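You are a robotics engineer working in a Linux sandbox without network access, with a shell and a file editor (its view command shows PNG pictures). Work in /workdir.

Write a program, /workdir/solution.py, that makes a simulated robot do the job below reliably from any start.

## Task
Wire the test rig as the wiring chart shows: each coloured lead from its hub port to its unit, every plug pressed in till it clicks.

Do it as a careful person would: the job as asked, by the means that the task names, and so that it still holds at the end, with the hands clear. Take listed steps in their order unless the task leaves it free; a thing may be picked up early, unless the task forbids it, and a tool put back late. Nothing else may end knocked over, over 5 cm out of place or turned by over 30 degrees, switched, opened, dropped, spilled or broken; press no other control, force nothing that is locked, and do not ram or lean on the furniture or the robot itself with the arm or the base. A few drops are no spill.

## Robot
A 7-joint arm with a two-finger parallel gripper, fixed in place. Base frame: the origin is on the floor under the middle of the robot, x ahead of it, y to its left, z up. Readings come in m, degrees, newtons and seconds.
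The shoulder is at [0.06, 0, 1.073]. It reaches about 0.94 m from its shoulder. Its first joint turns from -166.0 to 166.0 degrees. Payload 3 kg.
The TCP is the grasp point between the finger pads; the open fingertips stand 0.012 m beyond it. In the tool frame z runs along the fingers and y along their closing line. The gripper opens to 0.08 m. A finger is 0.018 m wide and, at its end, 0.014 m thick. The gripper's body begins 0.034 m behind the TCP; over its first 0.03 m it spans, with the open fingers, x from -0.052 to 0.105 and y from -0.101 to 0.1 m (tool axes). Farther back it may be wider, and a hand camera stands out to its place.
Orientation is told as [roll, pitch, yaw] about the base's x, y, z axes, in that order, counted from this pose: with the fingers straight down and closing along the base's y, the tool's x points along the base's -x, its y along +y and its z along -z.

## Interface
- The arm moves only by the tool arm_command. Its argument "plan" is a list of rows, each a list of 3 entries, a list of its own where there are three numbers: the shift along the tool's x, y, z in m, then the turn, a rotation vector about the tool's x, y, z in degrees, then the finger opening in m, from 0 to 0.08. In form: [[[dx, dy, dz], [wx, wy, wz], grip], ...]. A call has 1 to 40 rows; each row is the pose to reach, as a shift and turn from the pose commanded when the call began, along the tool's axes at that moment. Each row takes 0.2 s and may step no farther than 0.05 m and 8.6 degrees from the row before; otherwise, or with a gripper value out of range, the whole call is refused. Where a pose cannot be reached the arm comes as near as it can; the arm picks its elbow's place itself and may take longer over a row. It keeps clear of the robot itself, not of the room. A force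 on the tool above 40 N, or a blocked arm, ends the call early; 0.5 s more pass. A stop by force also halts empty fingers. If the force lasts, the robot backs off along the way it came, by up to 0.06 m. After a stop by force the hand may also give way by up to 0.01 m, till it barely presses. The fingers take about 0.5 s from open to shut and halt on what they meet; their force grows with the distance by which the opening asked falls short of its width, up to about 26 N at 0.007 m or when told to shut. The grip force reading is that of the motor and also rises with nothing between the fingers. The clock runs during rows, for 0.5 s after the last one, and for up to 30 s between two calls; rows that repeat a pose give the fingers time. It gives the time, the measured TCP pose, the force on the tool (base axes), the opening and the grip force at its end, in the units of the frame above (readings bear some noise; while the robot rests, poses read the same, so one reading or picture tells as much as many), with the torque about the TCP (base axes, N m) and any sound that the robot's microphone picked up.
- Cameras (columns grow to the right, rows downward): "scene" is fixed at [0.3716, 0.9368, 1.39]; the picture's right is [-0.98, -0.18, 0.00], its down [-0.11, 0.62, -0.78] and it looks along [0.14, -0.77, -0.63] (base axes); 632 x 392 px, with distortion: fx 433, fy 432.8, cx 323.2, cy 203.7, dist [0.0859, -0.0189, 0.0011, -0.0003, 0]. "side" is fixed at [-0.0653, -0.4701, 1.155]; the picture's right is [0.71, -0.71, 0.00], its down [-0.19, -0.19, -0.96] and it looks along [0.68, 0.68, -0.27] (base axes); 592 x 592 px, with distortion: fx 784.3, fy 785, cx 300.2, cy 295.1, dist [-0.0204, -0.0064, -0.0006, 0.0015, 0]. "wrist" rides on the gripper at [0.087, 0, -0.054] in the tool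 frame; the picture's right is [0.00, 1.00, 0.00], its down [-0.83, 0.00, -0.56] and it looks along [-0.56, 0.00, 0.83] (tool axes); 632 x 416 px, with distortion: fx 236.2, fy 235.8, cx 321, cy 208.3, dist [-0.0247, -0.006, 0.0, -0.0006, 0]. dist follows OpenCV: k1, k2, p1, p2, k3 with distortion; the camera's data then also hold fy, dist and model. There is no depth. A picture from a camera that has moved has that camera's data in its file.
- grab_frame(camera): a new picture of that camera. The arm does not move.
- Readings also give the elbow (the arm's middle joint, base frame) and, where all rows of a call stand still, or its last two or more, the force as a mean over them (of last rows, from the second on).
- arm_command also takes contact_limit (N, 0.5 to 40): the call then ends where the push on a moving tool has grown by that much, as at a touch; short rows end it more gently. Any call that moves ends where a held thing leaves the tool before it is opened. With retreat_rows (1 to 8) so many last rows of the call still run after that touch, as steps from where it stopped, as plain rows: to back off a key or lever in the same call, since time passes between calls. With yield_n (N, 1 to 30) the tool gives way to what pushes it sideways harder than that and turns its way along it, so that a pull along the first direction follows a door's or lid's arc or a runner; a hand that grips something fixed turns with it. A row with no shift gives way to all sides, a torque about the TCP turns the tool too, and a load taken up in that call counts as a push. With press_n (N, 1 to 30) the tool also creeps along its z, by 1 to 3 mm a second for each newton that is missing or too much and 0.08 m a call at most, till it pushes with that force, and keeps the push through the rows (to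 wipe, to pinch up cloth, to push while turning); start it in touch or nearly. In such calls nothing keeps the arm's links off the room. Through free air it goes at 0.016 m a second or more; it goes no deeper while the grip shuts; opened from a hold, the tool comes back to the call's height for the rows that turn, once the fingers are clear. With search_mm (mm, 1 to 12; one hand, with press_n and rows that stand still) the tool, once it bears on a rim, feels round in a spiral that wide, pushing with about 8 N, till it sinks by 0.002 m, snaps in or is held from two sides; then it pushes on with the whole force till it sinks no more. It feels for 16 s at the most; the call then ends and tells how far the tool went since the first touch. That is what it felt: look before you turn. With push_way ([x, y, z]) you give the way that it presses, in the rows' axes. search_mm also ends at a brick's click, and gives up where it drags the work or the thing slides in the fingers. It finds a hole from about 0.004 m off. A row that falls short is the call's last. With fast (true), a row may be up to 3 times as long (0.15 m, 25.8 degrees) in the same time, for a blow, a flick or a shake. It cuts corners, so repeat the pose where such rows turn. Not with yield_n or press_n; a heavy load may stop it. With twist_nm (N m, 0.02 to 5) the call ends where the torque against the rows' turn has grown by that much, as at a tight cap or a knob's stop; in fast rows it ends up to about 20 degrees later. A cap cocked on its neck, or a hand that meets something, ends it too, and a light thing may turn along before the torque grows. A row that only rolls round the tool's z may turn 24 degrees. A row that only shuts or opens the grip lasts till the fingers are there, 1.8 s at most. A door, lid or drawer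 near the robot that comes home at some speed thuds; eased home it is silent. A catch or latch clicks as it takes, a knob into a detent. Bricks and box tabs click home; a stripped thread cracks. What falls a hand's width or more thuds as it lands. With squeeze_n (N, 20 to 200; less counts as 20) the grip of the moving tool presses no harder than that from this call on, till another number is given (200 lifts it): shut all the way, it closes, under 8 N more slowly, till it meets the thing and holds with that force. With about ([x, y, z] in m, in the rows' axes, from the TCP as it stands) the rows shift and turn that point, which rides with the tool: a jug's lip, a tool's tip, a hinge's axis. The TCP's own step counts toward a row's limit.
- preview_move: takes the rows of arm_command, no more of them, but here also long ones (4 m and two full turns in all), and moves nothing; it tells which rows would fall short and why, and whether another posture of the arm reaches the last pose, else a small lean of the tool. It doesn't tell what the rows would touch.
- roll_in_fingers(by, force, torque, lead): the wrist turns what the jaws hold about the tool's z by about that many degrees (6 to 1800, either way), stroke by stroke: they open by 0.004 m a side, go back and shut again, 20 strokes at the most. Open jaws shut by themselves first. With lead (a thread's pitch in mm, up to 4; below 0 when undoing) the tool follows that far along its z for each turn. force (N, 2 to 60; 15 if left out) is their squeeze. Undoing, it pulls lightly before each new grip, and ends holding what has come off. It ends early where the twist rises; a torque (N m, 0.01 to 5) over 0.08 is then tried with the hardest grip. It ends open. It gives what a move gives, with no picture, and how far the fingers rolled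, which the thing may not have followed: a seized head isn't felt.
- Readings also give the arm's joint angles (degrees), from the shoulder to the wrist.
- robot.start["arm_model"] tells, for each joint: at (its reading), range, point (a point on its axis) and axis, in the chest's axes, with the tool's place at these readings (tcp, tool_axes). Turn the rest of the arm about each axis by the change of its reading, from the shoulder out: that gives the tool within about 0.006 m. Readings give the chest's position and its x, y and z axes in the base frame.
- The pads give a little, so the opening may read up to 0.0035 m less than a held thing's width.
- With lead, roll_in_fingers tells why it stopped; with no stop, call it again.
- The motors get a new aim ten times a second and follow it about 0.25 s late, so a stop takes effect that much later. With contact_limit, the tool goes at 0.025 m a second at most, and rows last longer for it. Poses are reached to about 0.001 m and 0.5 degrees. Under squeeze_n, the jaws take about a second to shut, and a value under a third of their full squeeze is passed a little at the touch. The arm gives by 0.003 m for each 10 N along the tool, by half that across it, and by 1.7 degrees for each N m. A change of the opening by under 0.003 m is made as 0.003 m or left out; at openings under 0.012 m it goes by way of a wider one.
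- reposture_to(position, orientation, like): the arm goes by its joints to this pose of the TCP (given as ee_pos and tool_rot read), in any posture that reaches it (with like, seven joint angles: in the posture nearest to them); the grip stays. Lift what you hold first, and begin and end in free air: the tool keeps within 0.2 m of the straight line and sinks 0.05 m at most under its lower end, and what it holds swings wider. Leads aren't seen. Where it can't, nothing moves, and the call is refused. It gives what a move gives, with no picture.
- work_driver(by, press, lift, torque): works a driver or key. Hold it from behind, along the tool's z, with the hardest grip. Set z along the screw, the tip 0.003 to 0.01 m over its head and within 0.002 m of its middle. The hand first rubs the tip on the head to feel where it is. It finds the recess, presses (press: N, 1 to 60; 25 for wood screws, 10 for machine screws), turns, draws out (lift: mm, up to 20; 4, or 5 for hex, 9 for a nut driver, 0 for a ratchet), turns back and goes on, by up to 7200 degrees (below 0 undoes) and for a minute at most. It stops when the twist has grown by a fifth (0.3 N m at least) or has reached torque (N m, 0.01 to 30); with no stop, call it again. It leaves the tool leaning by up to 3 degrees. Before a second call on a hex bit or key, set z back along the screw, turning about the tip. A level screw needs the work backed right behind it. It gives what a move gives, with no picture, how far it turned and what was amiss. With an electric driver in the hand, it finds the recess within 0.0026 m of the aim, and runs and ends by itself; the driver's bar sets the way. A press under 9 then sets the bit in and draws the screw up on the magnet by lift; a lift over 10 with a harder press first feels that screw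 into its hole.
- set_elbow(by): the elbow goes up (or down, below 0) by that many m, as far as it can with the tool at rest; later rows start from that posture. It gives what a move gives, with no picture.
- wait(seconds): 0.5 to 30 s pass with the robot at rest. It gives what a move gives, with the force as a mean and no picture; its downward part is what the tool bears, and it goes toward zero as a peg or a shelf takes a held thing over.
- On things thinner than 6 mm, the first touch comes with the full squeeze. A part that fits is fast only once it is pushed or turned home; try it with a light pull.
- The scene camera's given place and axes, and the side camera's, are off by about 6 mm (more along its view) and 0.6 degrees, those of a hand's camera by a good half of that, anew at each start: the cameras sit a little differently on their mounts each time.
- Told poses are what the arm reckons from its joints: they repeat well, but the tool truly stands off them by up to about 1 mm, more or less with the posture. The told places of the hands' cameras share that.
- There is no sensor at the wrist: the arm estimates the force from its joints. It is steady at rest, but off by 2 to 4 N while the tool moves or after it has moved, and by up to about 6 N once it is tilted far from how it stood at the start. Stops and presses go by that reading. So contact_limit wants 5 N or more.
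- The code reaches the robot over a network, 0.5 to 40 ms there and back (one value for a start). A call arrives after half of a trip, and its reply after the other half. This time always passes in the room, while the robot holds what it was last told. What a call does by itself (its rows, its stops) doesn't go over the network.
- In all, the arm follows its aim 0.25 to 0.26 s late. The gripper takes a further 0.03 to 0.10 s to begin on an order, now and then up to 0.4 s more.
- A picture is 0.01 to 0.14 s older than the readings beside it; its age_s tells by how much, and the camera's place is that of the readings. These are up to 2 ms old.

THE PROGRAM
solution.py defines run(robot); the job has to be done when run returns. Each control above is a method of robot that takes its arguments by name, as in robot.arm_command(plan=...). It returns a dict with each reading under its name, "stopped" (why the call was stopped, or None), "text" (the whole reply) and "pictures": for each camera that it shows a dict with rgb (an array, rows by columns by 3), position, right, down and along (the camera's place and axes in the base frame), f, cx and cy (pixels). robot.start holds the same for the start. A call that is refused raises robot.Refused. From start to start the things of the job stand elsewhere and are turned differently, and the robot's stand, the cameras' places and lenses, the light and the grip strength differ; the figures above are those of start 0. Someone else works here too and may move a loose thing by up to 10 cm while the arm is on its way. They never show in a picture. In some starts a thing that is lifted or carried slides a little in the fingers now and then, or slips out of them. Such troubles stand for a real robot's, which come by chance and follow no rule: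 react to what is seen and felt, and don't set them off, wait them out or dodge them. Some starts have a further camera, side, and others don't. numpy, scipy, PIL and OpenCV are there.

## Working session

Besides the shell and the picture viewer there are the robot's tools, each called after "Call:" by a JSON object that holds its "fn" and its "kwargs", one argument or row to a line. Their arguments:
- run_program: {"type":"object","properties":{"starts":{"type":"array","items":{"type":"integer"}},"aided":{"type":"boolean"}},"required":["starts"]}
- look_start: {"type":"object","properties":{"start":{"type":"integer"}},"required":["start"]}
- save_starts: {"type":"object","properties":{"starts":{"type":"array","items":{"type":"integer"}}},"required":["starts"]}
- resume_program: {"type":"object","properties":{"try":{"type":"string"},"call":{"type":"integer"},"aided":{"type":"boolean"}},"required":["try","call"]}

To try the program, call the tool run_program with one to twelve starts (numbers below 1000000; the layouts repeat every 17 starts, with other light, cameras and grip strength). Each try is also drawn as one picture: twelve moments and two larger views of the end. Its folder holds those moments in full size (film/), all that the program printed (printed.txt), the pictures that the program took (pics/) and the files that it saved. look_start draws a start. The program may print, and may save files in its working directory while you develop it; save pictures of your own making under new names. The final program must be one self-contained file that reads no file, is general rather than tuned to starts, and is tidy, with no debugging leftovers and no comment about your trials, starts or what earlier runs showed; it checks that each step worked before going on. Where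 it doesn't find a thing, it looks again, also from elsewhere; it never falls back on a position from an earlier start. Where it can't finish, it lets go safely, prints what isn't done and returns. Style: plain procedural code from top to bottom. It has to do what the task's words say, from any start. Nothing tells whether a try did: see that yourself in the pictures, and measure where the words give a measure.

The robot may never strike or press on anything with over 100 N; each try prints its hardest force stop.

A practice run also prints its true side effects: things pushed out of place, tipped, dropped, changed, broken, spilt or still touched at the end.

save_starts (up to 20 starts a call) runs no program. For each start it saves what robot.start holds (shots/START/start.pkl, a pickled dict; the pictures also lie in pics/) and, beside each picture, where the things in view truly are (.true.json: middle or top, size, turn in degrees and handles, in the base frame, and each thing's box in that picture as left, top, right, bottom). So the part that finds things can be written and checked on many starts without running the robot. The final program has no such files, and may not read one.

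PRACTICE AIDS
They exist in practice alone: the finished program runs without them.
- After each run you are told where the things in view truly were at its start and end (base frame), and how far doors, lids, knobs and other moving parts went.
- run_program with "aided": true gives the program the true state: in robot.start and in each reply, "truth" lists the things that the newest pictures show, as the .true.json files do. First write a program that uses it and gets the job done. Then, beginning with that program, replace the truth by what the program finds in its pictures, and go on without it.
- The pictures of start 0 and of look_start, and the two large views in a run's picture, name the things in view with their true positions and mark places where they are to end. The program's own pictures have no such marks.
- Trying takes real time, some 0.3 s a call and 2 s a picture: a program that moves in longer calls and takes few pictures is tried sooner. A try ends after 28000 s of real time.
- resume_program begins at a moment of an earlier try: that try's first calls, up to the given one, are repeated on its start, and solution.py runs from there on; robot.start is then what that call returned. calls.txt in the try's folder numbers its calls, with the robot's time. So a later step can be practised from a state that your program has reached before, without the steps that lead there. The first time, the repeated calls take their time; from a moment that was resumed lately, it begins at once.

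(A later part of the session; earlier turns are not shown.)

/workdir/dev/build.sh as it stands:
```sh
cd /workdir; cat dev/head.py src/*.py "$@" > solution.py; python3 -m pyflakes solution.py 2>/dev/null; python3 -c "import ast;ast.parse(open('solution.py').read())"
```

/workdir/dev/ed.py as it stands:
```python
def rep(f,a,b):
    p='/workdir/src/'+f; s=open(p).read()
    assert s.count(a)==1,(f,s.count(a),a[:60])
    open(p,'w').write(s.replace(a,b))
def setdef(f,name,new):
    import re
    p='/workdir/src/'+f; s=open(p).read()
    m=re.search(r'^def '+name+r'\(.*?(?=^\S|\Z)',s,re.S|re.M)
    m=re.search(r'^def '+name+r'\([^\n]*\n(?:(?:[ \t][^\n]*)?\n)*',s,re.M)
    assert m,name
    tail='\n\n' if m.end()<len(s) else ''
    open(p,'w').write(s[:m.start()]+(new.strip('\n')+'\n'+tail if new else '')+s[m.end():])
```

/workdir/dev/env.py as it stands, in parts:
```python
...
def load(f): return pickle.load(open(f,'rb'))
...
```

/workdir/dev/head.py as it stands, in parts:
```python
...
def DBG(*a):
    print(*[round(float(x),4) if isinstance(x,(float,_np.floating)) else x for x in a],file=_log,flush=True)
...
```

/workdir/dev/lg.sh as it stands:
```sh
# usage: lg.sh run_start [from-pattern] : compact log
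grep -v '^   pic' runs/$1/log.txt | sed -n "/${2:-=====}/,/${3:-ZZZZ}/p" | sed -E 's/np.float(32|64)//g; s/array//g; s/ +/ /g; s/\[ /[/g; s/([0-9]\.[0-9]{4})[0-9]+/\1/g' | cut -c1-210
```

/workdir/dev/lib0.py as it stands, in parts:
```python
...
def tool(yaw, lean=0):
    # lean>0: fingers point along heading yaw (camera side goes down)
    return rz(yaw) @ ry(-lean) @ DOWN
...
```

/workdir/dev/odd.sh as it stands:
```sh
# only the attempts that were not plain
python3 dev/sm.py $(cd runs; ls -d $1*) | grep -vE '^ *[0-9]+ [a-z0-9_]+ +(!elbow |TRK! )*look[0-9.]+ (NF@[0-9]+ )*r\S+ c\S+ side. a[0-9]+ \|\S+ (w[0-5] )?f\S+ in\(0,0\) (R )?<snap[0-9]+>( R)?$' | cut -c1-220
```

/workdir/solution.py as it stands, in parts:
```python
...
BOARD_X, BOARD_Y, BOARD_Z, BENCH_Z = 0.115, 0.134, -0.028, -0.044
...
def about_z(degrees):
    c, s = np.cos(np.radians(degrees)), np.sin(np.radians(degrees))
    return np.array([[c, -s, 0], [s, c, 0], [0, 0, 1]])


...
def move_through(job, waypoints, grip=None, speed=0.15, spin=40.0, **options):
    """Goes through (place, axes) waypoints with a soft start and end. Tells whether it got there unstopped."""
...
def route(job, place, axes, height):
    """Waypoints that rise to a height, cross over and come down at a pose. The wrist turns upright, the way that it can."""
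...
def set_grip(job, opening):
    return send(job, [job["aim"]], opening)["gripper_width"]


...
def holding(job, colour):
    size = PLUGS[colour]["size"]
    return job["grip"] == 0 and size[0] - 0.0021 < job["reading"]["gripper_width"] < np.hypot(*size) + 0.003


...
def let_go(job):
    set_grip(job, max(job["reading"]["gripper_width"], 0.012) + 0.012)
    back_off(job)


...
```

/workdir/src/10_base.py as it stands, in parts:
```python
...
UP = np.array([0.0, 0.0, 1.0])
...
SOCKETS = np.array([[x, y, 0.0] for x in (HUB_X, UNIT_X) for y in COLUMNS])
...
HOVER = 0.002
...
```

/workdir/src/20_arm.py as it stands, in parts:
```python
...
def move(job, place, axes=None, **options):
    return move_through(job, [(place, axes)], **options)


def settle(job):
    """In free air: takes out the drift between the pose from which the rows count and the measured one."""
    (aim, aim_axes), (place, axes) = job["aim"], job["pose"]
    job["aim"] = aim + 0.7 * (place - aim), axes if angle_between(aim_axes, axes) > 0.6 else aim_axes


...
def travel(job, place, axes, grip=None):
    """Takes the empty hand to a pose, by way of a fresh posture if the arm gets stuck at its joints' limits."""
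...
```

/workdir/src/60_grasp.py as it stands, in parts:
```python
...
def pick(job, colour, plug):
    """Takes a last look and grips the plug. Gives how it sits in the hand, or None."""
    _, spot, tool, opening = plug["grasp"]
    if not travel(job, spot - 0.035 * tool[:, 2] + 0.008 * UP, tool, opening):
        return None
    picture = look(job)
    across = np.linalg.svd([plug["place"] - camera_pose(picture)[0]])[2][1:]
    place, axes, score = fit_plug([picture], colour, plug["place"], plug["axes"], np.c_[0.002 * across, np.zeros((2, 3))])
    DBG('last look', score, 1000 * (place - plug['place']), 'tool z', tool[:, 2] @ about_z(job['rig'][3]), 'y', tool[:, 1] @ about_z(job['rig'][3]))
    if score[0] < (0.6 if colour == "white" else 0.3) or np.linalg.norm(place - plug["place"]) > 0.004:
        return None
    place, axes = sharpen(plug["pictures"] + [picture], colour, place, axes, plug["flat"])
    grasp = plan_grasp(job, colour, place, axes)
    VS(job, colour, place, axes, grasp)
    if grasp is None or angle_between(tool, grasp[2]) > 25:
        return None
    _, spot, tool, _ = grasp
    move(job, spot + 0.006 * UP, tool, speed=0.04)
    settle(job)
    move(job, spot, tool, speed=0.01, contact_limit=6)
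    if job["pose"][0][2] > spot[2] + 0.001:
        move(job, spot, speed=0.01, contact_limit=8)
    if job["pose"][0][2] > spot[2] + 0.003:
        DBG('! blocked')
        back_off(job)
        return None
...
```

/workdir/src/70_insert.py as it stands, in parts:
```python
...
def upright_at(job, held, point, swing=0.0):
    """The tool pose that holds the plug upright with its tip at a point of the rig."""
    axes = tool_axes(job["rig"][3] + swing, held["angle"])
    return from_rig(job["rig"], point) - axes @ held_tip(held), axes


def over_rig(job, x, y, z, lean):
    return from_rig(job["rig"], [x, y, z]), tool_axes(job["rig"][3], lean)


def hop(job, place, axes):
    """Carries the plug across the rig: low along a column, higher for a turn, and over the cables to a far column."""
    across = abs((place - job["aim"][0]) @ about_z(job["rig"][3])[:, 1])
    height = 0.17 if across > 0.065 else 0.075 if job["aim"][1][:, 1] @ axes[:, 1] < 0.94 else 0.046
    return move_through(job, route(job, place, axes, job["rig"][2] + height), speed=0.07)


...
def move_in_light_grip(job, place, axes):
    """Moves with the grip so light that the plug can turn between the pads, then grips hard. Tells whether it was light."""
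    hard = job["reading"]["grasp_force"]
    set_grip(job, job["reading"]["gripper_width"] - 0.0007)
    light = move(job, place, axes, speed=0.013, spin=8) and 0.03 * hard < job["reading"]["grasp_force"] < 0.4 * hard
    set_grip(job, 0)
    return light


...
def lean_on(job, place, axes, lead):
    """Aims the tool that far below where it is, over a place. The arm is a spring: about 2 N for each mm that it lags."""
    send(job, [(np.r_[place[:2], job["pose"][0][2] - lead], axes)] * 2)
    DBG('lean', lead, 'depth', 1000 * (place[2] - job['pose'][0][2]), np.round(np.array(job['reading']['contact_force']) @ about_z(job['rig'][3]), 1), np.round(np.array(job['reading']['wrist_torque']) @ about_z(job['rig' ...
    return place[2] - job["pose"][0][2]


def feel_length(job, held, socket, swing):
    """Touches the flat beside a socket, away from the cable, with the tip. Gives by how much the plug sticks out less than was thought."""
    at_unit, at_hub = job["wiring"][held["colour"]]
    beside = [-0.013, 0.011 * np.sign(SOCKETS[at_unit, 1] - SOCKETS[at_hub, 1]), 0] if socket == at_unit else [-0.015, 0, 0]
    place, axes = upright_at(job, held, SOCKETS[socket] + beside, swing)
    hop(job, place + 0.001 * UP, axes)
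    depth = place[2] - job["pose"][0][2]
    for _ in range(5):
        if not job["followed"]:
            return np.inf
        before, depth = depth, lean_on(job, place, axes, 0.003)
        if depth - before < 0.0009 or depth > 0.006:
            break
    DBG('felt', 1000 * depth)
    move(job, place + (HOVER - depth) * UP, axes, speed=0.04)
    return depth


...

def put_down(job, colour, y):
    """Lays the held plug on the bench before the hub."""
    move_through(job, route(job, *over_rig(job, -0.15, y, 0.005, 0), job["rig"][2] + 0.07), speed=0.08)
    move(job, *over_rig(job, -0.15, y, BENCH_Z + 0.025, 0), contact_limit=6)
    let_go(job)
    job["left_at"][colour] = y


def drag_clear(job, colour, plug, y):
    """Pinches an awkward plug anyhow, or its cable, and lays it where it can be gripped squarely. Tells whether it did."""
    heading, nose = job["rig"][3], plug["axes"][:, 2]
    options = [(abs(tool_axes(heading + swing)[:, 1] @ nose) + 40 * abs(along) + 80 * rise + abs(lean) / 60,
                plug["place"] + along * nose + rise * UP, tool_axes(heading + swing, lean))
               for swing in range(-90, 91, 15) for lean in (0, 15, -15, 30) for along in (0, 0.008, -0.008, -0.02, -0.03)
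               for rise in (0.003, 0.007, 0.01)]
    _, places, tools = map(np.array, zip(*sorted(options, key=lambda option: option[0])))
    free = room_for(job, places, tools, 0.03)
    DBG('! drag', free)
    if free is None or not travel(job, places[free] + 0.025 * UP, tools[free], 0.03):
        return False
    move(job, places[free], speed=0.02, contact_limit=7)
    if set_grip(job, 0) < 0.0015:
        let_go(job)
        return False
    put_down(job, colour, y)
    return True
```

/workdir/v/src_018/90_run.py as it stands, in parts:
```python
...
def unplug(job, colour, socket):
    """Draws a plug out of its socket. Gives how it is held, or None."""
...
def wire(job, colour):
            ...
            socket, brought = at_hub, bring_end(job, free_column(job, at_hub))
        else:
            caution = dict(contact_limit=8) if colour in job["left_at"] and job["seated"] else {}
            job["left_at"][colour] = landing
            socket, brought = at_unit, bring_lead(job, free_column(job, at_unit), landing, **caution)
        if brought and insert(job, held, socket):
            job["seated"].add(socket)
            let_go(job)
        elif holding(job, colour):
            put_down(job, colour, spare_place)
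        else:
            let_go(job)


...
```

```bash
cd /workdir && sh dev/odd.sh 019; grep -n "NOT FOLLOWED" runs/019_start51/log.txt | cut -c1-400
```

```text
# 019_start51
 163 green2_163 nograsp look0.85 r0.46 c2.1 side1 a45 |0/28 w4 f-0.4 in(0,0) <snap19> R
 291 yellow8_291 look0.78 r0.0 c1.1 side1 a44 |0/28 w4 f-4.5 w14 f5.6 NF@358
 361 yellow8_361 look0.72 NF@370 NF@372 NF@374 !blocked look0.84 r0.5 c2.3 side1 a44 |0/28 w0 f-0.1 in(0,0) <snap9>
 431 yellow1_431 look0.79 r0.83 c2.5 side0 a49 |90/28 w7 f-1.2 in(0,0) R <snap16> R
 537 white3_537 look0.93 r0.36 c0.7 side1 a45 |0/28 w1 f0.1 in(0,0) <snap14> !doubts {} end 580.9
# 019_start52
  69 blue4_69   look0.91 r-0.38 c4.4 sideNone a50
 214 red6_214   look0.58 r-0.0 c1.2 side1 a45 |0/28 w6 f0.7 in(0,0) <snap18> R
 477 white3_477 look0.81 r0.67 c-0.0 side1 a45 |0/28 w2 f1.0 in(0,0) <snap8> !doubts {} end 518.6
# 019_start53
  13 blue7_13   look0.32 NF@32 r0.0 c1.3 side1 a45 |0/28 w2 f-0.2 in(0,-1) <snap11>
 271 red0_271   nograsp look0.85 r0.01 c0.3 side1 a45 |0/28 w3 f0.8 in(0,0) <snap14>
 369 yellow1_369 look0.85 r0.42 c3.6 sideNone a45 NF@388
 498 white3_498 look0.94 r0.1 c0.0 side1 a40 |0/28 w1 f0.7 in(0,0) <snap12> !doubts {2: -0.09, 9: -0.09} end 539.8
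# 019_start54
  69 blue4_69   look0.90 r-0.37 c4.1 sideNone a45 NF@87
 365 yellow1_365 look0.78 r0.49 c5.0 sideNone a60 NF@384
 484 white3_484 look0.80 r0.46 c-0.0 side1 a45 |0/28 w1 f0.9 in(0,0) <snap12> !doubts {2: 0.06} end 525.3
# 019_start55
  16 blue7_16   look0.53 NF@35 r0.0 c1.2 side1 a44 |0/28 w2 f-0.6 in(0,-1) <snap12>
  79 blue4_79   look0.82 r0.29 c2.6 sideNone a50 NF@97
 132 green5_132 !elbow look0.66 r-0.0 c1.2 side1 a45 |0/28 w3 f-3.8 w5 f-0.1 in(0,0) R <snap13> R
 203 green2_203 look0.65 r0.35 c4.9 side1 a64 |0/28 t44 w5 f1.3 in(0,0) <snap17> R
 312 red0_312   look0.76 r0.53 c0.3 side1 a45 |0/28 w10 f2.6 w12 f0.3 in(0,0) R R R <snap22> R
 373 yellow8_373 look0.74 r-0.0 c1.2 side1 a44 |0/28 w4 f-0.7 in(0,-1) <snap16> R
 440 yellow1_440 look0.65 r0.48 c4.5 sideNone a50 NF@460
 498 white9_498 look0.92 r0.0 c1.2 side1 a44 NF@520
 522 white9_522 !again look0.92 r-0.0 c1.1 side1 a45 |30/28 w0 f-0.4 in(0,0) <snap11>
 597 white3_597 look0.93 r0.09 c0.5 side1 a44 |0/28 w1 f0.1 in(0,0) <snap11> !doubts {2: 0.04, 8: -0.1, 9: -0.09} end 642.4
# 019_start56
  67 blue4_67   look0.86 r-0.28 c2.4 sideNone a45 NF@84
 403 white9_403 look0.95 r-0.0 c1.3 side1 a44 |30/28 w2 f0.2 in(0,-1) <snap8>
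 473 white3_473 look0.93 r-0.32 c-0.0 side1 a44 |0/28 w0 f0.5 in(0,0) <snap9> !doubts {} end 515.7
# 019_start57
  67 blue4_67   look0.45 r0.87 c2.7 sideNone a44
 363 yellow1_363 look0.56 look0.55 look0.60 r0.82 c3.3 sideNone a45 NF@399
 501 white3_501 look0.82 r-0.22 c-0.0 side1 a45 |0/28 w1 f0.6 in(0,0) <snap13> !doubts {} end 544.1
# 019_start58
  14 blue7_14   !elbow look0.70 NF@35 r-0.0 c1.4 side1 a45 |0/28 w5 f-0.2 in(-1,0) <snap14> R
  88 blue4_88   nograsp look0.87 r0.63 c8.9 sideNone a44 NF@106
 109 blue4_109  nograsp look0.88 r0.36 c1.5 side1 a44 |0/28 w0 f-0.2 in(0,0) <snap14>
 246 red6_246   look0.69 r0.0 c1.3 side1 a44 |0/28 w3 f0.9 in(0,-1) <snap13> R
 315 red0_315   look0.89 r0.25 c0.0 side1 a44 |0/28 w6 f0.9 in(0,0) <snap15> R
 522 white3_522 look0.94 NF@535 r0.62 c0.5 side1 a50 |0/28 w24
 554 white3_554 look0.95 r0.29 c0.4 side1 a44 |0/28 w2 f-0.0 in(0,0) R <snap17> R !doubts {} end 603.3
# 019_start59
  14 blue7_14   look0.41 NF@33 r0.0 c1.3 side1 a44 |0/28 w4 f-0.4 in(0,-1) <snap15>
  79 blue4_79   look0.73 r0.29 c2.5 sideNone a50 NF@97
 291 red0_291   look0.84 r0.5 c0.3 side1 a45 |0/28 w9 f2.1 w9 f-0.3 in(0,-1) R <snap21> R
 412 yellow1_412 look0.76 r0.44 c3.6 sideNone a59
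 535 white3_535 look0.94 r-0.2 c0.0 side1 a44 |0/28 w0 f1.1 in(0,0) <snap15> !doubts {2: -0.04} end 579.6
# 019_start64
 106 green5_106 look0.53 r-0.0 c1.3 side1 a45 |0/28 w3 f-1.0 in(0,1) <snap15> R
 169 green2_169 !elbow look0.65 r0.86 c2.3 sideNone a44 NF@183
 186 green2_186 !elbow look0.48 r0.88 c2.7 sideNone a45 NF@206
 209 green2_209 !elbow nograsp look0.70 r0.87 c2.4 side1 a50 |0/28 w4 f-0.6 in(0,0) <snap21> R
 247 red6_247   !elbow look0.46 r0.0 c1.3 side1 a44 <thud@270> NF@270
 449 yellow1_449 !elbow look0.79 r0.71 c4.0 side0 a49 |90/28 w6 f-0.3 in(0,0) <snap21> R
 554 white3_554 !elbow look0.92 NF@570 r-0.27 c0.7 side1 a60 |0/28 w2 f-0.5 in(0,0) <snap8> !doubts {9: -0.02} end 600.4
# 019_start65
  13 blue7_13   look0.71 NF@33 r0.0 c1.3 side1 a45 |0/28 w2 f0.3 in(-1,0) <snap15>
  85 blue4_85   look0.85 r0.34 c4.0 sideNone a45 NF@104
 141 green5_141 nograsp look0.76 r-0.0 c1.2 side1 a44 |0/28 w3 f-0.3 in(0,0) <snap13> R
 293 red0_293   look0.72 r0.41 c0.5 side1 a44 |0/28 w7 f1.1 in(0,0) <snap17> R
 393 yellow1_393 look0.73 r0.47 c4.4 sideNone a50 NF@412
 515 white3_515 look0.85 r0.49 c0.8 side1 a55 |0/28 w1 f-0.3 in(0,0) <snap15> !doubts {} end 560.7
# 019_start66
 296 yellow8_296 look0.82 r0.0 c1.1 side1 a44 |0/28 w5 f-2.2 w13 f3.3 NF@407
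 410 yellow8_410 look0.77 r-0.02 c0.2 side1 a40 |0/28 w6 f0.0 in(0,0) R <snap18> R
 472 yellow1_472 look0.89 r0.88 c2.3 side0 a49 |90/28 w7 f0.5 in(0,1) R <snap18> R
 583 white3_583 !elbow look0.79 r-0.17 c-0.0 side1 a45 |0/28 w4 f-0.8 in(0,0) <snap21> R !doubts {} end 627.9
438:NOT FOLLOWED stopped in row 1: the force on the tool changed by as much as was asked; the commanded pose now lies on the row's line, as far along as the tool got []
455:NOT FOLLOWED stopped in row 5: the force on the tool passed its limit at 43 N (the readings are from after the stop); the commanded pose is now the measured one []
457:NOT FOLLOWED stopped in row 5: the force on the tool changed by as much as was asked; the commanded pose now lies on the row's line, as far along as the tool got []
459:NOT FOLLOWED stopped in row 5: the force on the tool changed by as much as was asked; the commanded pose now lies on the row's line, as far along as the tool got []
```

```bash
cd /workdir && sh dev/lg.sh 019_start51 "yellow8_291" "yellow1_431" | cut -c1-170 | head -90; cat dev/pics.py
```

```text
===== yellow8_291
 . 294.6 [0.0725 -0.2083 0.2512] [0.3, 17.8, 2.5] F [-0.9 0.7 0.7] w 0.0799 0.0 q [40, 8, -17, 110, 9, 78, 17] 
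track 23 [-0.5372 -1.2381 -0.0758]
 . 301.4 [-0.1515 -0.3415 0.1234] [-0.1, 10.0, -20.6] F [-0.4 0.2 0.4] w 0.0799 0.2 q [49, -28, -14, 171, 2, 41, 55] 
 . 303.1 [-0.0258 -0.2784 0.1236] [-0.1, 10.0, -20.6] F [0.4 1.1 0.2] w 0.0799 0.1 q [47, -5, -20, 149, 8, 42, 41] 
track 8 [-0.0972 -0.1078 -0.3165]
fit yellow [-0.0848 -0.3112 -0.0331] [-0.4214 0.9058 -0.0431] -0.0678 0.7499 [0.764 0.9105]
plug yellow [-0.0849 -0.3111 -0.0324] [-0.44 0.9 -0. ] roll 0.0 cost 1.1 err [-0.4 -1.6 0.2] 0 0
fit yellow [-0.0442 -0.2926 -0.0331] [-0.3877 0.9206 -0.0473] -0.0337 0.6804 [0.7457 0.8622]
plug yellow [-0.0445 -0.2922 -0.033 ] [-0.42 0.91 -0. ] roll -0.0 cost 1.1 err [0.2 -1.5 -0.4] 0 -1
 . 309.6 [-0.0304 -0.3219 0.008 ] [-0.2, 44.9, -86.3] F [0.4 1.5 -1. ] w 0.0243 0.0 q [71, 24, -55, 153, 94, 62, 19] 
last look [0.7782] [-0.3911 -0.0787 -0.0048] tool z [-0.2951 0.6414 -0.7082] y [0.9083 0.4183 0.0004]
plug yellow [-0.0451 -0.2916 -0.0324] [-0.43 0.9 -0. ] roll 0.0 cost 1.1 err [-0.2 -0.7 0.2] 0 0
 . 311.4 [-0.0419 -0.2984 -0.0177] [-0.4, 44.9, -86.0] F [-0.4 1.8 -0.5] w 0.0243 0.1 q [70, 30, -50, 150, 101, 64, 18] 
 . 312.7 [-0.0413 -0.2988 -0.0232] [-0.4, 44.9, -86.0] F [-1. 1.4 -0.7] w 0.0243 0.0 q [69, 31, -49, 150, 102, 65, 17] 
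 . 313.6 [-0.0413 -0.2988 -0.0232] [-0.4, 44.9, -86.0] F [-1.1 1.4 -0.6] w 0.0143 27.2 q [69, 31, -49, 150, 102, 65, 17] 
held {'colour': 'yellow', 'side': 1, 'pivot': ([-0.005, 0. , 0.008]), 'angle': (44.9923), 'length': (0.0320)}
 true picked yellow rig [-0.0458 -0.2895 -0.0316] tool [0.0014 -0.0001 0.0132] yaw -155 tilt 90
 . 317.9 [-0.0291 -0.325 0.41 ] [-0.3, 45.0, -85.5] F [-0.4 2.2 -3.1] w 0.0143 26.9 q [42, -45, -28, 144, 25, 66, 97] 
 . 321.7 [-0.2201 -0.0123 0.4005] [0.0, -14.9, -20.9] F [3.2 -1.1 -0.4] w 0.0143 27.5 q [56, 3, 11, 97, -15, 79, 91] 
 . 325.6 [-0.08 -0.0526 0.1404] [0.2, -5.2, -21.0] F [0.8 -0. -0.2] w 0.0143 27.2 q [45, 14, 3, 121, -8, 42, 76] 
track 19 [0.1041 0.4609 0.3133]
stance 0 28
 . 327.7 [-0.0427 -0.052 0.0569] [0.2, -28.1, -20.6] F [2.9 0.2 1. ] w 0.0143 27.0 q [59, 26, -11, 121, -45, 30, 108] 
track 15 [0.0806 0.2168 -0.0553]
 true carried yellow rig [-0.0383 -0.0526 0.0434] tool [0.0025 -0.0005 0.0139] yaw -89 tilt 21
 . 329.6 [-0.0423 -0.0523 0.0286] [0.0, -27.8, -20.5] F [4.4 0.6 5.1] w 0.0143 27.1 q [59, 29, -12, 120, -46, 28, 110] 
 . 330.3 [-0.0418 -0.0521 0.0275] [0.0, -27.6, -20.5] F [4.3 0.3 4.5] w 0.0149 4.0 q [59, 30, -12, 120, -46, 28, 110] 
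 . 332.6 [-0.0646 -0.052 0.0291] [0.0, -27.8, -20.5] F [4.8 -0.2 0.8] w 0.0149 4.2 q [61, 29, -11, 121, -46, 29, 113] 
 . 333.6 [-0.0647 -0.0526 0.0292] [0.0, -28.0, -20.6] F [5.8 0.3 1.3] w 0.0143 26.9 q [61, 28, -11, 121, -46, 29, 113] 
 true wiped yellow rig [-0.0567 -0.0521 0.0164] tool [-0.0011 0.0005 0.0151] yaw -89 tilt 4
 . 334.9 [-0.0631 -0.0526 0.0488] [0.0, -27.8, -20.5] F [2.8 -0.1 0. ] w 0.0143 27.2 q [60, 26, -11, 122, -45, 30, 111] 
 . 336.6 [0.0065 -0.0623 0.0414] [0.1, -27.9, -20.6] F [2.3 -2.3 7.4] w 0.0143 27.3 q [55, 29, -13, 119, -45, 26, 105] 
 . 337.5 [0.0059 -0.0628 0.0413] [0.1, -27.9, -20.6] F [2.6 -2.7 7.6] w 0.0143 26.5 q [55, 29, -13, 119, -45, 26, 105] 
lean 0.003 depth -4.5434 [2.6 -2.7 7.6] [0.21 0.57 -0.05] {'snap'}
felt -4.5434
 . 338.3 [0.0061 -0.0628 0.0429] [0.0, -27.8, -20.6] F [2.6 0. 0.2] w 0.0143 26.8 q [55, 29, -13, 119, -45, 26, 105] 
 . 339.8 [-0.0525 -0.0517 0.0616] [0.0, -27.8, -20.5] F [3.3 0.1 -0.3] w 0.0143 26.4 q [59, 25, -11, 121, -44, 31, 108] 
track 12 [0.3779 0.2314 0.0568]
 true carried yellow rig [-0.0444 -0.0519 0.0484] tool [-0.0013 0.0001 0.0156] yaw -89 tilt 4
 . 341.4 [-0.0518 -0.0515 0.0325] [0.0, -27.8, -20.5] F [3.6 0.5 2.5] w 0.0143 26.9 q [60, 29, -11, 120, -46, 28, 111] 
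 . 342.1 [-0.0518 -0.0514 0.0328] [0.0, -27.9, -20.5] F [3.5 0.6 2.5] w 0.0149 4.1 q [60, 29, -11, 120, -46, 28, 111] 
 . 343.9 [-0.0652 -0.0518 0.0344] [0.0, -27.9, -20.5] F [3.8 0.1 2.1] w 0.0149 4.5 q [61, 28, -11, 121, -46, 29, 112] 
 . 344.6 [-0.0655 -0.0516 0.0335] [0.1, -28.0, -20.5] F [4.1 -0.1 1.8] w 0.0143 27.4 q [61, 28, -11, 121, -46, 29, 112] 
 true wiped yellow rig [-0.0551 -0.0517 0.0224] tool [-0.004 -0.0001 0.0147] yaw -89 tilt 14
 . 345.9 [-0.063 -0.0522 0.053 ] [0.0, -27.9, -20.5] F [3.4 0.4 -0.1] w 0.0143 27.5 q [60, 25, -11, 122, -45, 31, 110] 
 . 347.7 [0.0061 -0.0629 0.042 ] [0.1, -27.9, -20.5] F [2.4 -0.4 0.9] w 0.0143 26.7 q [55, 29, -13, 119, -45, 26, 105] 
 . 348.6 [0.0062 -0.0627 0.0394] [0.1, -27.9, -20.5] F [3.1 -0.1 0.4] w 0.0143 27.3 q [55, 29, -13, 119, -45, 26, 105] 
lean 0.003 depth 1.9 [3.1 -0.1 0.4] [0.2 0.21 -0.04] {'snap'}
 . 349.5 [0.0059 -0.0627 0.0368] [0.0, -27.9, -20.5] F [3.7 -0.8 1. ] w 0.0143 26.1 q [55, 30, -13, 119, -45, 26, 105] 
lean 0.003 depth 4.5 [3.7 -0.8 1. ] [0.14 0.32 0.02] {'snap'}
 . 350.4 [0.0058 -0.0626 0.0358] [0.1, -28.0, -20.6] F [2.7 -1.8 4.4] w 0.0143 26.9 q [55, 30, -13, 119, -45, 26, 105] 
lean 0.003 depth 5.5 [2.7 -1.8 4.4] [0.06 0.23 0.01] {'snap'}
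 . 351.4 [0.0058 -0.0625 0.0357] [0.1, -28.1, -20.6] F [2.5 -2.8 7.2] w 0.0143 27.5 q [55, 30, -13, 119, -46, 26, 106] 
lean 0.003 depth 5.6 [2.5 -2.8 7.2] [0.04 0.18 0. ] {'snap'}
felt 5.6
 . 352.2 [0.0059 -0.0632 0.0381] [0.1, -27.9, -20.5] F [2. 0.4 0.5] w 0.0143 27.4 q [55, 29, -13, 119, -45, 26, 105] 
 . 354.8 [-0.1001 -0.0521 0.1005] [0.2, -9.8, -20.6] F [2.4 1. -0.1] w 0.0143 26.8 q [48, 18, 3, 124, -17, 36, 86] 
track 17 [-0.4705 -0.3049 -0.01 ]
 . 357.4 [-0.1497 0.0039 0.005 ] [0.2, 0.1, -20.7] F [1. -0.6 1.8] w 0.0143 27.0 q [48, 35, 8, 112, -8, 32, 82] 
 . 358.7 [-0.1498 0.0043 -0.0036] [0.2, 0.1, -20.7] F [1.7 0.4 0.8] w 0.0143 27.1 q [48, 36, 7, 112, -8, 31, 82] 
NOT FOLLOWED stopped in row 1: the force on the tool changed by as much as was asked; the commanded pose now lies on the row's line, as far along as the tool got []
 . 359.6 [-0.1498 0.0043 -0.0034] [0.2, 0.0, -20.7] F [1.9 0.2 0.5] w 0.0265 0.0 q [48, 36, 7, 112, -8, 31, 82] 
 . 361.3 [-0.1499 0.0037 0.0786] [0.2, 0.1, -20.7] F [0.9 1.1 -0.8] w 0.0265 0.0 q [47, 26, 9, 113, -6, 40, 81] 
===== yellow8_361
 . 362.9 [-0.1438 0.0734 0.1237] [-0.2, 10.0, -20.6] F [0. 0.2 0.6] w 0.0799 0.0 q [44, 35, 13, 92, 2, 56, 74] 
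 . 364.4 [-0.1446 -0.0667 0.1241] [-0.1, 10.0, -20.6] F [-0.5 0.7 1.6] w 0.0799 0.0 q [37, 13, 14, 125, 8, 44, 66] 
track 15 [-0.0544 0.4385 0.0566]
fit yellow [-0.1665 -0.0207 -0.0273] [-0.7902 0.3895 -0.4731] 0.5742 0.7822 [0.8253 0.8575]
plug yellow [-0.1669 -0.0209 -0.027 ] [-0.79 0.38 -0.48] roll 0.49 cost 4.8 err [0.7 -0.9 -1.1] -3 -42
fit yellow [-0.1384 0.0025 -0.016 ] [-0.0552 0.023 -0.9982] 0.0283 0.733 [0.6114 0.6142]
 . 368.9 [-0.1609 -0.0158 0.0273] [-8.6, 1.0, -51.1] F [0.9 0.2 1.5] w 0.0243 0.1 q [46, 32, 9, 111, -2, 44, 108] 
last look [0.7163] [-0.1393 -0.1456 0.0457] tool z [-0.0907 -0.1201 -0.9886] y [0.4994 0.8534 -0.1495]
plug yellow [-0.1668 -0.021 -0.0269] [-0.78 0.37 -0.5 ] roll 0.48 cost 4.8 err [0.8 -1. -1.1] -4 -42
 . 370.9 [-0.1652 -0.0138 0.0122] [-6.1, -0.3, -50.9] F [0.5 -0.4 2.7] w 0.024 0.0 q [48, 33, 8, 112, -4, 40, 110] 
NOT FOLLOWED stopped in row 5: the force on the tool passed its limit at 43 N (the readings are from after the stop); the commanded pose is now the measured one []
 . 372.4 [-0.165 -0.0126 0.0127] [-6.6, -0.2, -50.9] F [0.4 0.3 2.5] w 0.024 0.1 q [48, 34, 8, 111, -4, 41, 110] 
NOT FOLLOWED stopped in row 5: the force on the tool changed by as much as was asked; the commanded pose now lies on the row's line, as far along as the tool got []
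 . 374.0 [-0.1649 -0.0134 0.0128] [-6.6, -0.1, -50.9] F [0.6 -0.2 1.2] w 0.024 0.0 q [48, 33, 8, 112, -4, 40, 110] 
NOT FOLLOWED stopped in row 5: the force on the tool changed by as much as was asked; the commanded pose now lies on the row's line, as far along as the tool got []
! blocked
 . 375.7 [-0.1609 -0.0055 0.0942] [-6.6, 0.0, -51.0] F [0.8 -0.2 -0.6] w 0.0243 0.2 q [48, 26, 9, 110, -2, 50, 109] 
 . 377.6 [-0.1434 0.0747 0.1228] [-0.5, 10.0, -20.6] F [0.2 0.9 1.9] w 0.0799 0.1 q [41, 35, 15, 91, 0, 56, 75] 
 . 379.2 [-0.1436 -0.067 0.1235] [-0.3, 10.1, -20.7] F [-0.9 0.2 0.4] w 0.0799 0.1 q [34, 14, 17, 124, 7, 45, 67] 
track 15 [0.0517 -0.2242 -0.0325]
fit yellow [-0.1706 -0.0207 -0.0281] [-0.7991 0.3829 -0.4635] 0.4921 0.8311 [0.8761 0.8463]
plug yellow [-0.1709 -0.0207 -0.0281] [-0.8 0.39 -0.46] roll 0.49 cost 2.5 err [0.2 -1.4 -1.2] -2 0
fit yellow [-0.1396 0.0027 -0.0147] [-0.0446 0.0193 -0.9988] 0.0216 0.7856 [0.6636 0.5952]
fit yellow [-0.0774 -0.0397 -0.0681] [0.9185 -0.3908 -0.0596] 0.9787 0.5135 [0.4912 0.3609]
 . 384.4 [-0.1632 -0.0388 0.0241] [19.5, 15.2, -31.2] F [-0.2 0.7 0.2] w 0.0243 0.0 q [30, 29, 27, 131, 38, 5, 48] 
exec(open('/workdir/dev/env.py').read())
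# usage: pics.py cols scale run:section:idx,idx ...
cols,scale=int(sys.argv[1]),float(sys.argv[2]); ims=[]
for a in sys.argv[3:]:
    run,sec,idx=a.split(':'); fs=sections('/workdir/runs/'+run.replace('_','_start'))[sec]
    for i in (range(len(fs)) if idx=='*' else map(int,idx.split(','))):
        if i>=len(fs): continue
        im=load(fs[i])['pic']['rgb'][:380,66:566].copy(); im=cv2.resize(im,None,fx=scale,fy=scale,interpolation=cv2.INTER_AREA if scale<1 else cv2.INTER_CUBIC)
        im=(255*(im/255.)**0.75).astype(np.uint8)
        cv2.putText(im,f'{run} {sec} {i} {os.path.basename(fs[i])[:-4]}',(4,14),0,0.45,(255,0,255),1); ims.append(im)
show(ims,cols)
```

```bash
cd /workdir && cat dev/env.py | head -40; python3 dev/pics.py 3 1.1 019_51:yellow8_291:5,6,7 019_66:yellow8_296:5,6,7
```

```text
import glob,pickle,time,json,sys,os
import numpy as np
np.set_printoptions(precision=4, suppress=True, linewidth=160)
def DBG(*a): print(*a)
def KEEP(*a): pass
for _f in sorted(glob.glob('/workdir/src/*.py')): exec(compile(open(_f).read(),_f,'exec'))
def load(f): return pickle.load(open(f,'rb'))
def tile(ims,cols):
    H=max(i.shape[0] for i in ims);W=max(i.shape[1] for i in ims);rows=(len(ims)+cols-1)//cols
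    M=np.zeros((rows*H,cols*W,3),np.uint8)
    for k,i in enumerate(ims): M[k//cols*H:k//cols*H+i.shape[0],k%cols*W:k%cols*W+i.shape[1]]=i if i.ndim==3 else i[...,None]
    return M
def show(ims,cols,name='a'): cv2.imwrite(f'/workdir/v/{name}.png',tile(ims,cols)[:,:,::-1])
def sections(run):
    out={}; cur=None
    for l in open(run+'/log.txt'):
        w=l.split()
        if w and w[0]=='=====': cur=w[1]; out.setdefault(cur,[])
        elif w and w[0]=='pic' and cur: out[cur].append(f'{run}/{w[1]}.pkl')
    return out
def crop(pic,point,half=40,scale=3,im=None):
    u,v=project(pic,point); im=pic['rgb'] if im is None else im
    M=np.array([[scale,0,(half-u)*scale],[0,scale,(half-v)*scale]],float)
    return cv2.warpAffine(im,M,(int(2*half*scale),)*2,flags=cv2.INTER_CUBIC),M
UNITS=dict(red=6,yellow=8,green=5,white=9,blue=7); HUBS=dict(red=0,yellow=1,green=2,white=3,blue=4)
def draw_plug(pic,col,p,A,half=40,scale=3):
    im,M=crop(pic,p,half,scale)
    pts=outline(col,((camera_pose(pic)[0]-p)@A)[None])[0][0]
    n=np.array(PLUGS[col]['nose']); nz=box_corners((-n[0]/2,-n[1]/2,HALF_BODY+n[2]),(n[0]/2,n[1]/2,HALF_BODY+n[2]))
    for P,c in ((pts,(255,0,255)),(nz,(0,255,255))):
        for q in project(pic,P@A.T+p): cv2.circle(im,tuple(np.round((M@np.r_[q,1])*4).astype(int)),4,c,-1,cv2.LINE_AA,2)
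    return im
def versus(col,p,A,truth):
    c=p+A[:,2]*(PLUGS[col]['nose'][2]-RELIEF)/2
    t=min([t for t in truth if t['name']==col+' plug'],key=lambda t:np.linalg.norm(t['centre']-c))
    return (c-t['centre'])*1000, np.degrees(np.arccos(abs(A[2,2])))-t['tilt'], (np.degrees(np.arctan2(A[1,1],A[0,1]))-t['yaw']+90)%180-90
```

View /workdir/v/a.png

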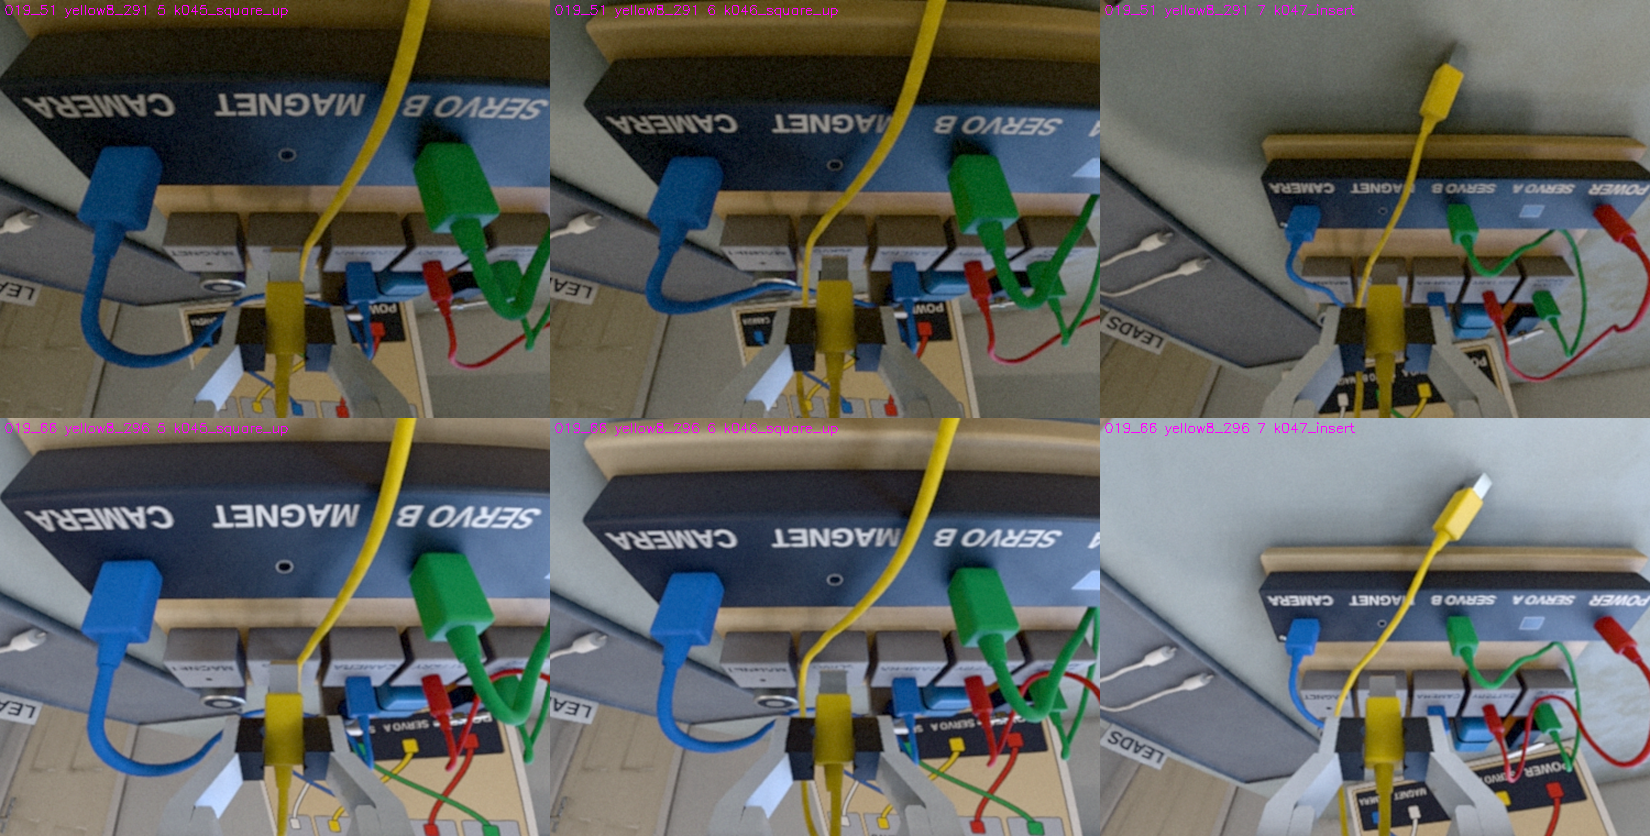

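```bash
cd /workdir && cat > /tmp/e.py <<'EOF'
exec(open('/workdir/dev/ed.py').read())
setdef('70_insert.py','feel_length','''
def touch(job, place, axes):
    """Lowers the tip at a pose until it meets something, and lifts it a little. Gives how far under that pose it got."""
    hop(job, place + 0.001 * UP, axes)
    depth = place[2] - job["pose"][0][2]
    for _ in range(5):
        if not job["followed"]:
            return np.inf
        before, depth = depth, lean_on(job, place, axes, 0.003)
        if depth - before < 0.0009 or depth > 0.006:
            break
    DBG('felt', 1000 * depth)
    move(job, place + (HOVER - depth) * UP, axes, speed=0.04)
    return depth


def feel_length(job, held, socket, swing):
    """Touches the flat beside a socket. Gives by how much the plug sticks out less than was thought.

    At a unit the plug's own cable trails under it, so an early touch there is tried again on the other side.
    """
    at_unit, at_hub = job["wiring"][held["colour"]]
    away = 0.011 * np.sign(SOCKETS[at_unit, 1] - SOCKETS[at_hub, 1])
    for beside in ([-0.013, away, 0], [-0.013, -away, 0]) if socket == at_unit else ([-0.015, 0, 0],):
        short = touch(job, *upright_at(job, held, SOCKETS[socket] + beside, swing))
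        if short > -0.0018:
            break
    return short
''')
rep('60_grasp.py','''    if not travel(job, spot - 0.035 * tool[:, 2] + 0.008 * UP, tool, opening):
        return None
''','''    near = spot - 0.035 * tool[:, 2] + 0.008 * UP
    if not (travel(job, near + 0.025 * UP, tool, opening) and move(job, near, tool, contact_limit=10)):
        return None
    settle(job)
''')
rep('60_grasp.py','move(job, spot + 0.006 * UP, tool, speed=0.04)','move(job, spot + 0.006 * UP, tool, speed=0.04, contact_limit=10)')
rep('70_insert.py','places[free] + 0.025 * UP','places[free] + 0.05 * UP')
EOF
python3 /tmp/e.py && sh dev/build.sh; sh dev/lg.sh 019_start66 "yellow8_296" "yellow8_410" | grep -vE '^ \.|^lean' | cut -c1-170 | tail -30;  sh dev/lg.sh 019_start58 "white3_522" "white3_554" | cut -c1-170 | tail -28
```

```text
fit yellow [-0.0851 -0.3059 -0.0334] [-0.419 0.9077 -0.0234] 0.996 0.8643 [0.8873 0.9416]
plug yellow [-0.0853 -0.3056 -0.0328] [-0.42 0.91 -0. ] roll 0.0 cost 1.1 err [-0.6 -0.7 -1.7] 0 0
fit yellow [-0.0444 -0.288 -0.0333] [-0.3927 0.9186 -0.0441] 0.9772 0.818 [0.8517 0.9223]
plug yellow [-0.0449 -0.288 -0.0325] [-0.41 0.91 -0. ] roll 0.0 cost 1.1 err [-0.4 -1.7 -1.4] 0 0
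last look [0.8202] [0.2747 0.9699 0.0819] tool z [-0.2939 0.6427 -0.7075] y [0.91 0.4147 -0.0014]
plug yellow [-0.0447 -0.2873 -0.0329] [-0.42 0.91 -0. ] roll 0.0 cost 1.1 err [0. -1.1 -1.8] 0 0
held {'colour': 'yellow', 'side': 1, 'pivot': ([-0.0055, 0. , 0.0085]), 'angle': (44.8852), 'length': (0.0324)}
 true picked yellow rig [-0.0449 -0.2845 -0.0301] tool [0.003 0.0002 0.013 ] yaw 205 tilt 90
track 20 [-1.1762 -0.591 0.4406]
stance 0 28
track 14 [0.6582 -0.1934 0.0517]
 true carried yellow rig [-0.0391 -0.0512 0.0459] tool [0.0018 0.001 0.0112] yaw -91 tilt 18
 true wiped yellow rig [-0.0579 -0.0509 0.0189] tool [-0.0016 0.0007 0.0126] yaw -90 tilt 5
felt -2.2158
track 16 [0.699 0.6319 0.001 ]
 true carried yellow rig [-0.0449 -0.0523 0.0489] tool [-0.0021 0.0004 0.0135] yaw -90 tilt 4
 true wiped yellow rig [-0.0564 -0.051 0.0219] tool [-0.0033 0.0011 0.0128] yaw -90 tilt 13
felt 3.3
 true missed yellow rig [0.0281 -0.0511 0.0259] tool [-0.004 0.001 0.0135] yaw -90 tilt 14
 true missed yellow rig [0.0277 -0.0502 0.0259] tool [-0.0036 0.0005 0.0131] yaw -90 tilt 14
 true missed yellow rig [0.0276 -0.0524 0.0259] tool [-0.0035 0.0009 0.0135] yaw -90 tilt 14
 true missed yellow rig [0.0263 -0.0519 0.0259] tool [-0.0039 0.0005 0.0132] yaw -90 tilt 14
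 true missed yellow rig [0.0291 -0.0507 0.0259] tool [-0.0037 0.0012 0.0135] yaw -90 tilt 13
 true missed yellow rig [0.0264 -0.0497 0.0259] tool [-0.0037 0.0008 0.0132] yaw -90 tilt 14
 true missed yellow rig [0.0267 -0.0528 0.0259] tool [-0.0039 0.0006 0.0135] yaw -90 tilt 14
 true missed yellow rig [0.0286 -0.0498 0.0259] tool [-0.0034 0.001 0.0131] yaw -90 tilt 14
 true missed yellow rig [0.029 -0.0529 0.0259] tool [-0.0037 0.001 0.0131] yaw -90 tilt 14
track 17 [-1.2335 -0.3836 0.0075]
NOT FOLLOWED stopped in row 1: the force on the tool changed by as much as was asked; the commanded pose now lies on the row's line, as far along as the tool got []
===== yellow8_410
fit white [-0.0976 -0.0584 -0.0015] [-0.2699 -0.8763 0.399 ] -0.32 0.8531 [0.6982 0.7028]
 . 532.3 [-0.1249 -0.0403 0.0294] [-1.6, -1.5, -17.8] F [1.1 -0.7 -0.1] w 0.0213 0.1 q [8, 35, -17, 109, 14, 35, 0] 
last look [0.9381] [-0.4124 -0.5766 -0.1634] tool z [0.0265 -0.0318 -0.9991] y [-0.0034 0.9995 -0.0319]
plug white [-0.125 -0.0421 -0.0243] [-0.74 -0.02 -0.67] roll 0.62 cost 0.5 err [-0.6 -0.3 -0.5] 0 -63
 . 534.2 [-0.1225 -0.0423 -0.0094] [-1.5, -1.9, -17.8] F [0.2 -0.8 -0.8] w 0.0213 0.0 q [6, 40, -15, 107, 15, 32, -1] 
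 . 535.5 [-0.1228 -0.0411 -0.0125] [-1.5, -1.9, -17.8] F [-0.3 -0.7 -0.5] w 0.0213 0.1 q [6, 41, -15, 107, 16, 31, -1] 
NOT FOLLOWED stopped in row 3: the force on the tool changed by as much as was asked; the commanded pose now lies on the row's line, as far along as the tool got []
 . 536.4 [-0.1227 -0.0413 -0.0128] [-1.2, -2.0, -17.7] F [-2.8 0.6 5. ] w 0.0217 0.1 q [6, 41, -15, 107, 16, 31, -1] 
 . 537.3 [-0.1227 -0.0405 -0.013 ] [-0.9, -2.1, -18.0] F [-2. 1.6 5.7] w 0.0109 31.2 q [6, 40, -15, 107, 16, 31, -1] 
held {'colour': 'white', 'side': 1, 'pivot': ([-0.003 , -0. , 0.0066]), 'angle': (50.1265), 'length': (0.0344)}
 true picked white rig [-0.1263 -0.0407 -0.0252] tool [0.0041 0.0001 0.0121] yaw 109 tilt 50
 . 539.7 [-0.1149 -0.0531 0.08 ] [0.1, -9.9, -18.3] F [1.1 -0.6 0.1] w 0.0109 32.2 q [7, 28, -17, 114, 14, 28, -1] 
track 11 [0.2036 0.0022 -0.0518]
stance 0 28
 . 541.7 [-0.0391 -0.0533 0.0586] [0.2, -28.0, -18.5] F [-1.1 -2. 1.4] w 0.0109 32.2 q [2, 39, -12, 107, 18, 6, -4] 
track 13 [0.5313 -0.2454 0.0221]
 true carried white rig [-0.0379 -0.0527 0.0458] tool [0.0045 0.0005 0.0121] yaw 116 tilt 24
 . 543.5 [-0.0391 -0.0519 0.0288] [0.2, -28.1, -18.5] F [1.5 0.1 3.2] w 0.0056 31.6 q [1, 43, -10, 106, 19, 3, -5] 
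 . 544.8 [-0.0387 -0.0521 0.0288] [0.4, -28.2, -18.5] F [2.1 -0.5 3.9] w 0.0063 7.2 q [0, 43, -10, 106, 19, 3, -5] 
 . 548.3 [-0.0656 -0.0528 0.0301] [0.3, -28.1, -18.5] F [1.7 -0.7 0.9] w 0.0063 6.4 q [1, 40, -9, 112, 19, 0, -5] 
 . 549.2 [-0.0656 -0.0528 0.03 ] [0.3, -28.1, -18.5] F [1.4 -0.8 0.8] w 0.0056 32.3 q [1, 40, -9, 112, 19, 0, -5] 
 true wiped white rig [-0.0541 -0.0516 0.0018] tool [0.0031 0.0011 0.0303] yaw 133 tilt 24
 . 550.6 [-0.064 -0.0525 0.0502] [0.3, -28.1, -18.5] F [1.8 -0.4 -0.5] w 0.0056 32.1 q [2, 37, -11, 113, 19, 2, -5] 
 . 552.1 [-0.1003 -0.0527 0.0997] [-0.1, -9.8, -18.3] F [1.9 -1.5 0.1] w 0.0056 31.7 q [7, 28, -18, 111, 13, 32, 0] 
track 16 [-0.5735 0.0583 0.014 ]
 . 553.1 [-0.0997 -0.0526 0.0998] [-0.1, -9.8, -18.3] F [1.7 -1.5 0.5] w 0.0245 0.1 q [7, 28, -18, 111, 13, 32, 0] 
 . 554.9 [-0.112 -0.0529 0.1811] [-0.1, -9.8, -18.3] F [1.3 -0.3 -0.3] w 0.0245 0.1 q [9, 19, -21, 112, 8, 40, 2] 
===== white3_554
```

```bash
cd /workdir && cat > /tmp/e.py <<'EOF'
exec(open('/workdir/dev/ed.py').read())
setdef('70_insert.py','put_down','''
def put_down(job, colour, y):
    """Lays whatever part of a lead the fingers hold on the bench before the hub, and lets go. Tells whether they held any."""
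    pinched = job["grip"] == 0 and job["reading"]["gripper_width"] > 0.0015
    if pinched:
        move_through(job, route(job, *over_rig(job, -0.15, y, 0.02, 0), job["rig"][2] + 0.07), speed=0.08)
        move(job, *over_rig(job, -0.15, y, BENCH_Z + 0.025, 0), contact_limit=6)
        job["left_at"][colour] = y
    let_go(job)
    return pinched
''')
rep('70_insert.py','''    if set_grip(job, 0) < 0.0015:
        let_go(job)
        return False
    put_down(job, colour, y)
    return True''','''    set_grip(job, 0)
    return put_down(job, colour, y)''')
rep('90_run.py','''        elif holding(job, colour):
            put_down(job, colour, spare_place)
        else:
            let_go(job)
''','''        else:
            put_down(job, colour, spare_place)
''')
EOF
python3 /tmp/e.py
cat > dev/sabotage.sh <<'EOF'
# usage: sabotage.sh run colour socket : resume version that first pulls one plug, then goes on as if it had popped
sh dev/build.sh
f=$(ls runs/$1/k*_run.pkl | tail -1)
cat >> solution.py <<P

def find_rig(job):
    old=_pk.load(open("/workdir/$f","rb"))["job"]
    job.update({k:v for k,v in old.items() if k not in ("aim","pose","followed","grip")})
    DBG('=====','sabotage_0')
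    held=unplug(job,"$2",$3)
    DBG('! unplugged',held is not None)
    if held:
        if $3<5: put_down(job,"$2",SOCKETS[$3,1]*0.5)
        else:
            move(job,job['aim'][0]+about_z(job['rig'][3])@[-0.04,0.01,0]); let_go(job)
        job["seated"].add($3); job["sounds"].add("pop")
    return True
def find_chart(job): return True
P
tail -2 runs/$1/calls.txt
EOF
sh dev/sabotage.sh 019_start56 green 2
```

```text
359 515.7 s arm_command
360 515.8 s grab_frame
```

Call:
{"fn": "resume_program", "kwargs": {
  "try": "019_start56",
  "call": 359,
  "aided": true
}}

```text
start 56: the program ran to its end; ended at 590 s after 53 calls; force stops 0; side effects: none; picture: runs/020_start56/film.png
truly, at the start (base frame, m): red lead middle [0.671, 0.007, 0.757]; red plug middle [0.689, 0.108, 0.76], turned -178.0 degrees; red plug middle [0.645, 0.106, 0.76], turned -178.0 degrees; yellow lead middle [0.425, -0.002, 0.757]; yellow plug middle [0.443, 0.1, 0.76], turned -178.0 degrees; yellow plug middle [0.399, 0.098, 0.76], turned -178.0 degrees; green lead middle [0.753, 0.01, 0.757]; green plug middle [0.771, 0.113, 0.76], turned -178.0 degrees; green plug middle [0.727, 0.111, 0.76], turned -178.0 degrees; white lead middle [0.507, 0.001, 0.757]; white plug middle [0.525, 0.104, 0.76], turned -178.0 degrees; white plug middle [0.481, 0.102, 0.76], turned -178.0 degrees; blue lead middle [0.589, 0.004, 0.757]; blue plug middle [0.607, 0.105, 0.759], turned -178.0 degrees; blue plug middle [0.563, 0.103, 0.759], turned -178.0 degrees; test rig middle [0.573, 0.331, 0.785], turned -96.0 degrees
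truly, at the end (base frame, m): red lead middle [0.595, 0.408, 0.829]; red plug middle [0.505, 0.442, 0.807], turned 174.0 degrees; red plug middle [0.605, 0.379, 0.806], turned -96.0 degrees; yellow lead middle [0.578, 0.329, 0.826]; yellow plug middle [0.595, 0.276, 0.805], turned -96.0 degrees; yellow plug middle [0.5, 0.39, 0.805], turned 84.0 degrees; green lead middle [0.565, 0.423, 0.813]; green plug middle [0.496, 0.338, 0.805], turned -96.0 degrees; green plug middle [0.611, 0.431, 0.805], turned -95.0 degrees; white lead middle [0.585, 0.281, 0.831]; white plug middle [0.59, 0.224, 0.804], turned -65.0 degrees; white plug middle [0.49, 0.287, 0.804], turned 64.0 degrees; blue lead middle [0.582, 0.28, 0.826]; blue plug middle [0.484, 0.235, 0.807], turned 84.0 degrees; blue plug middle [0.601, 0.329, 0.807], turned -95.0 degrees; test rig middle [0.573, 0.331, 0.785], turned -96.0 degrees
```

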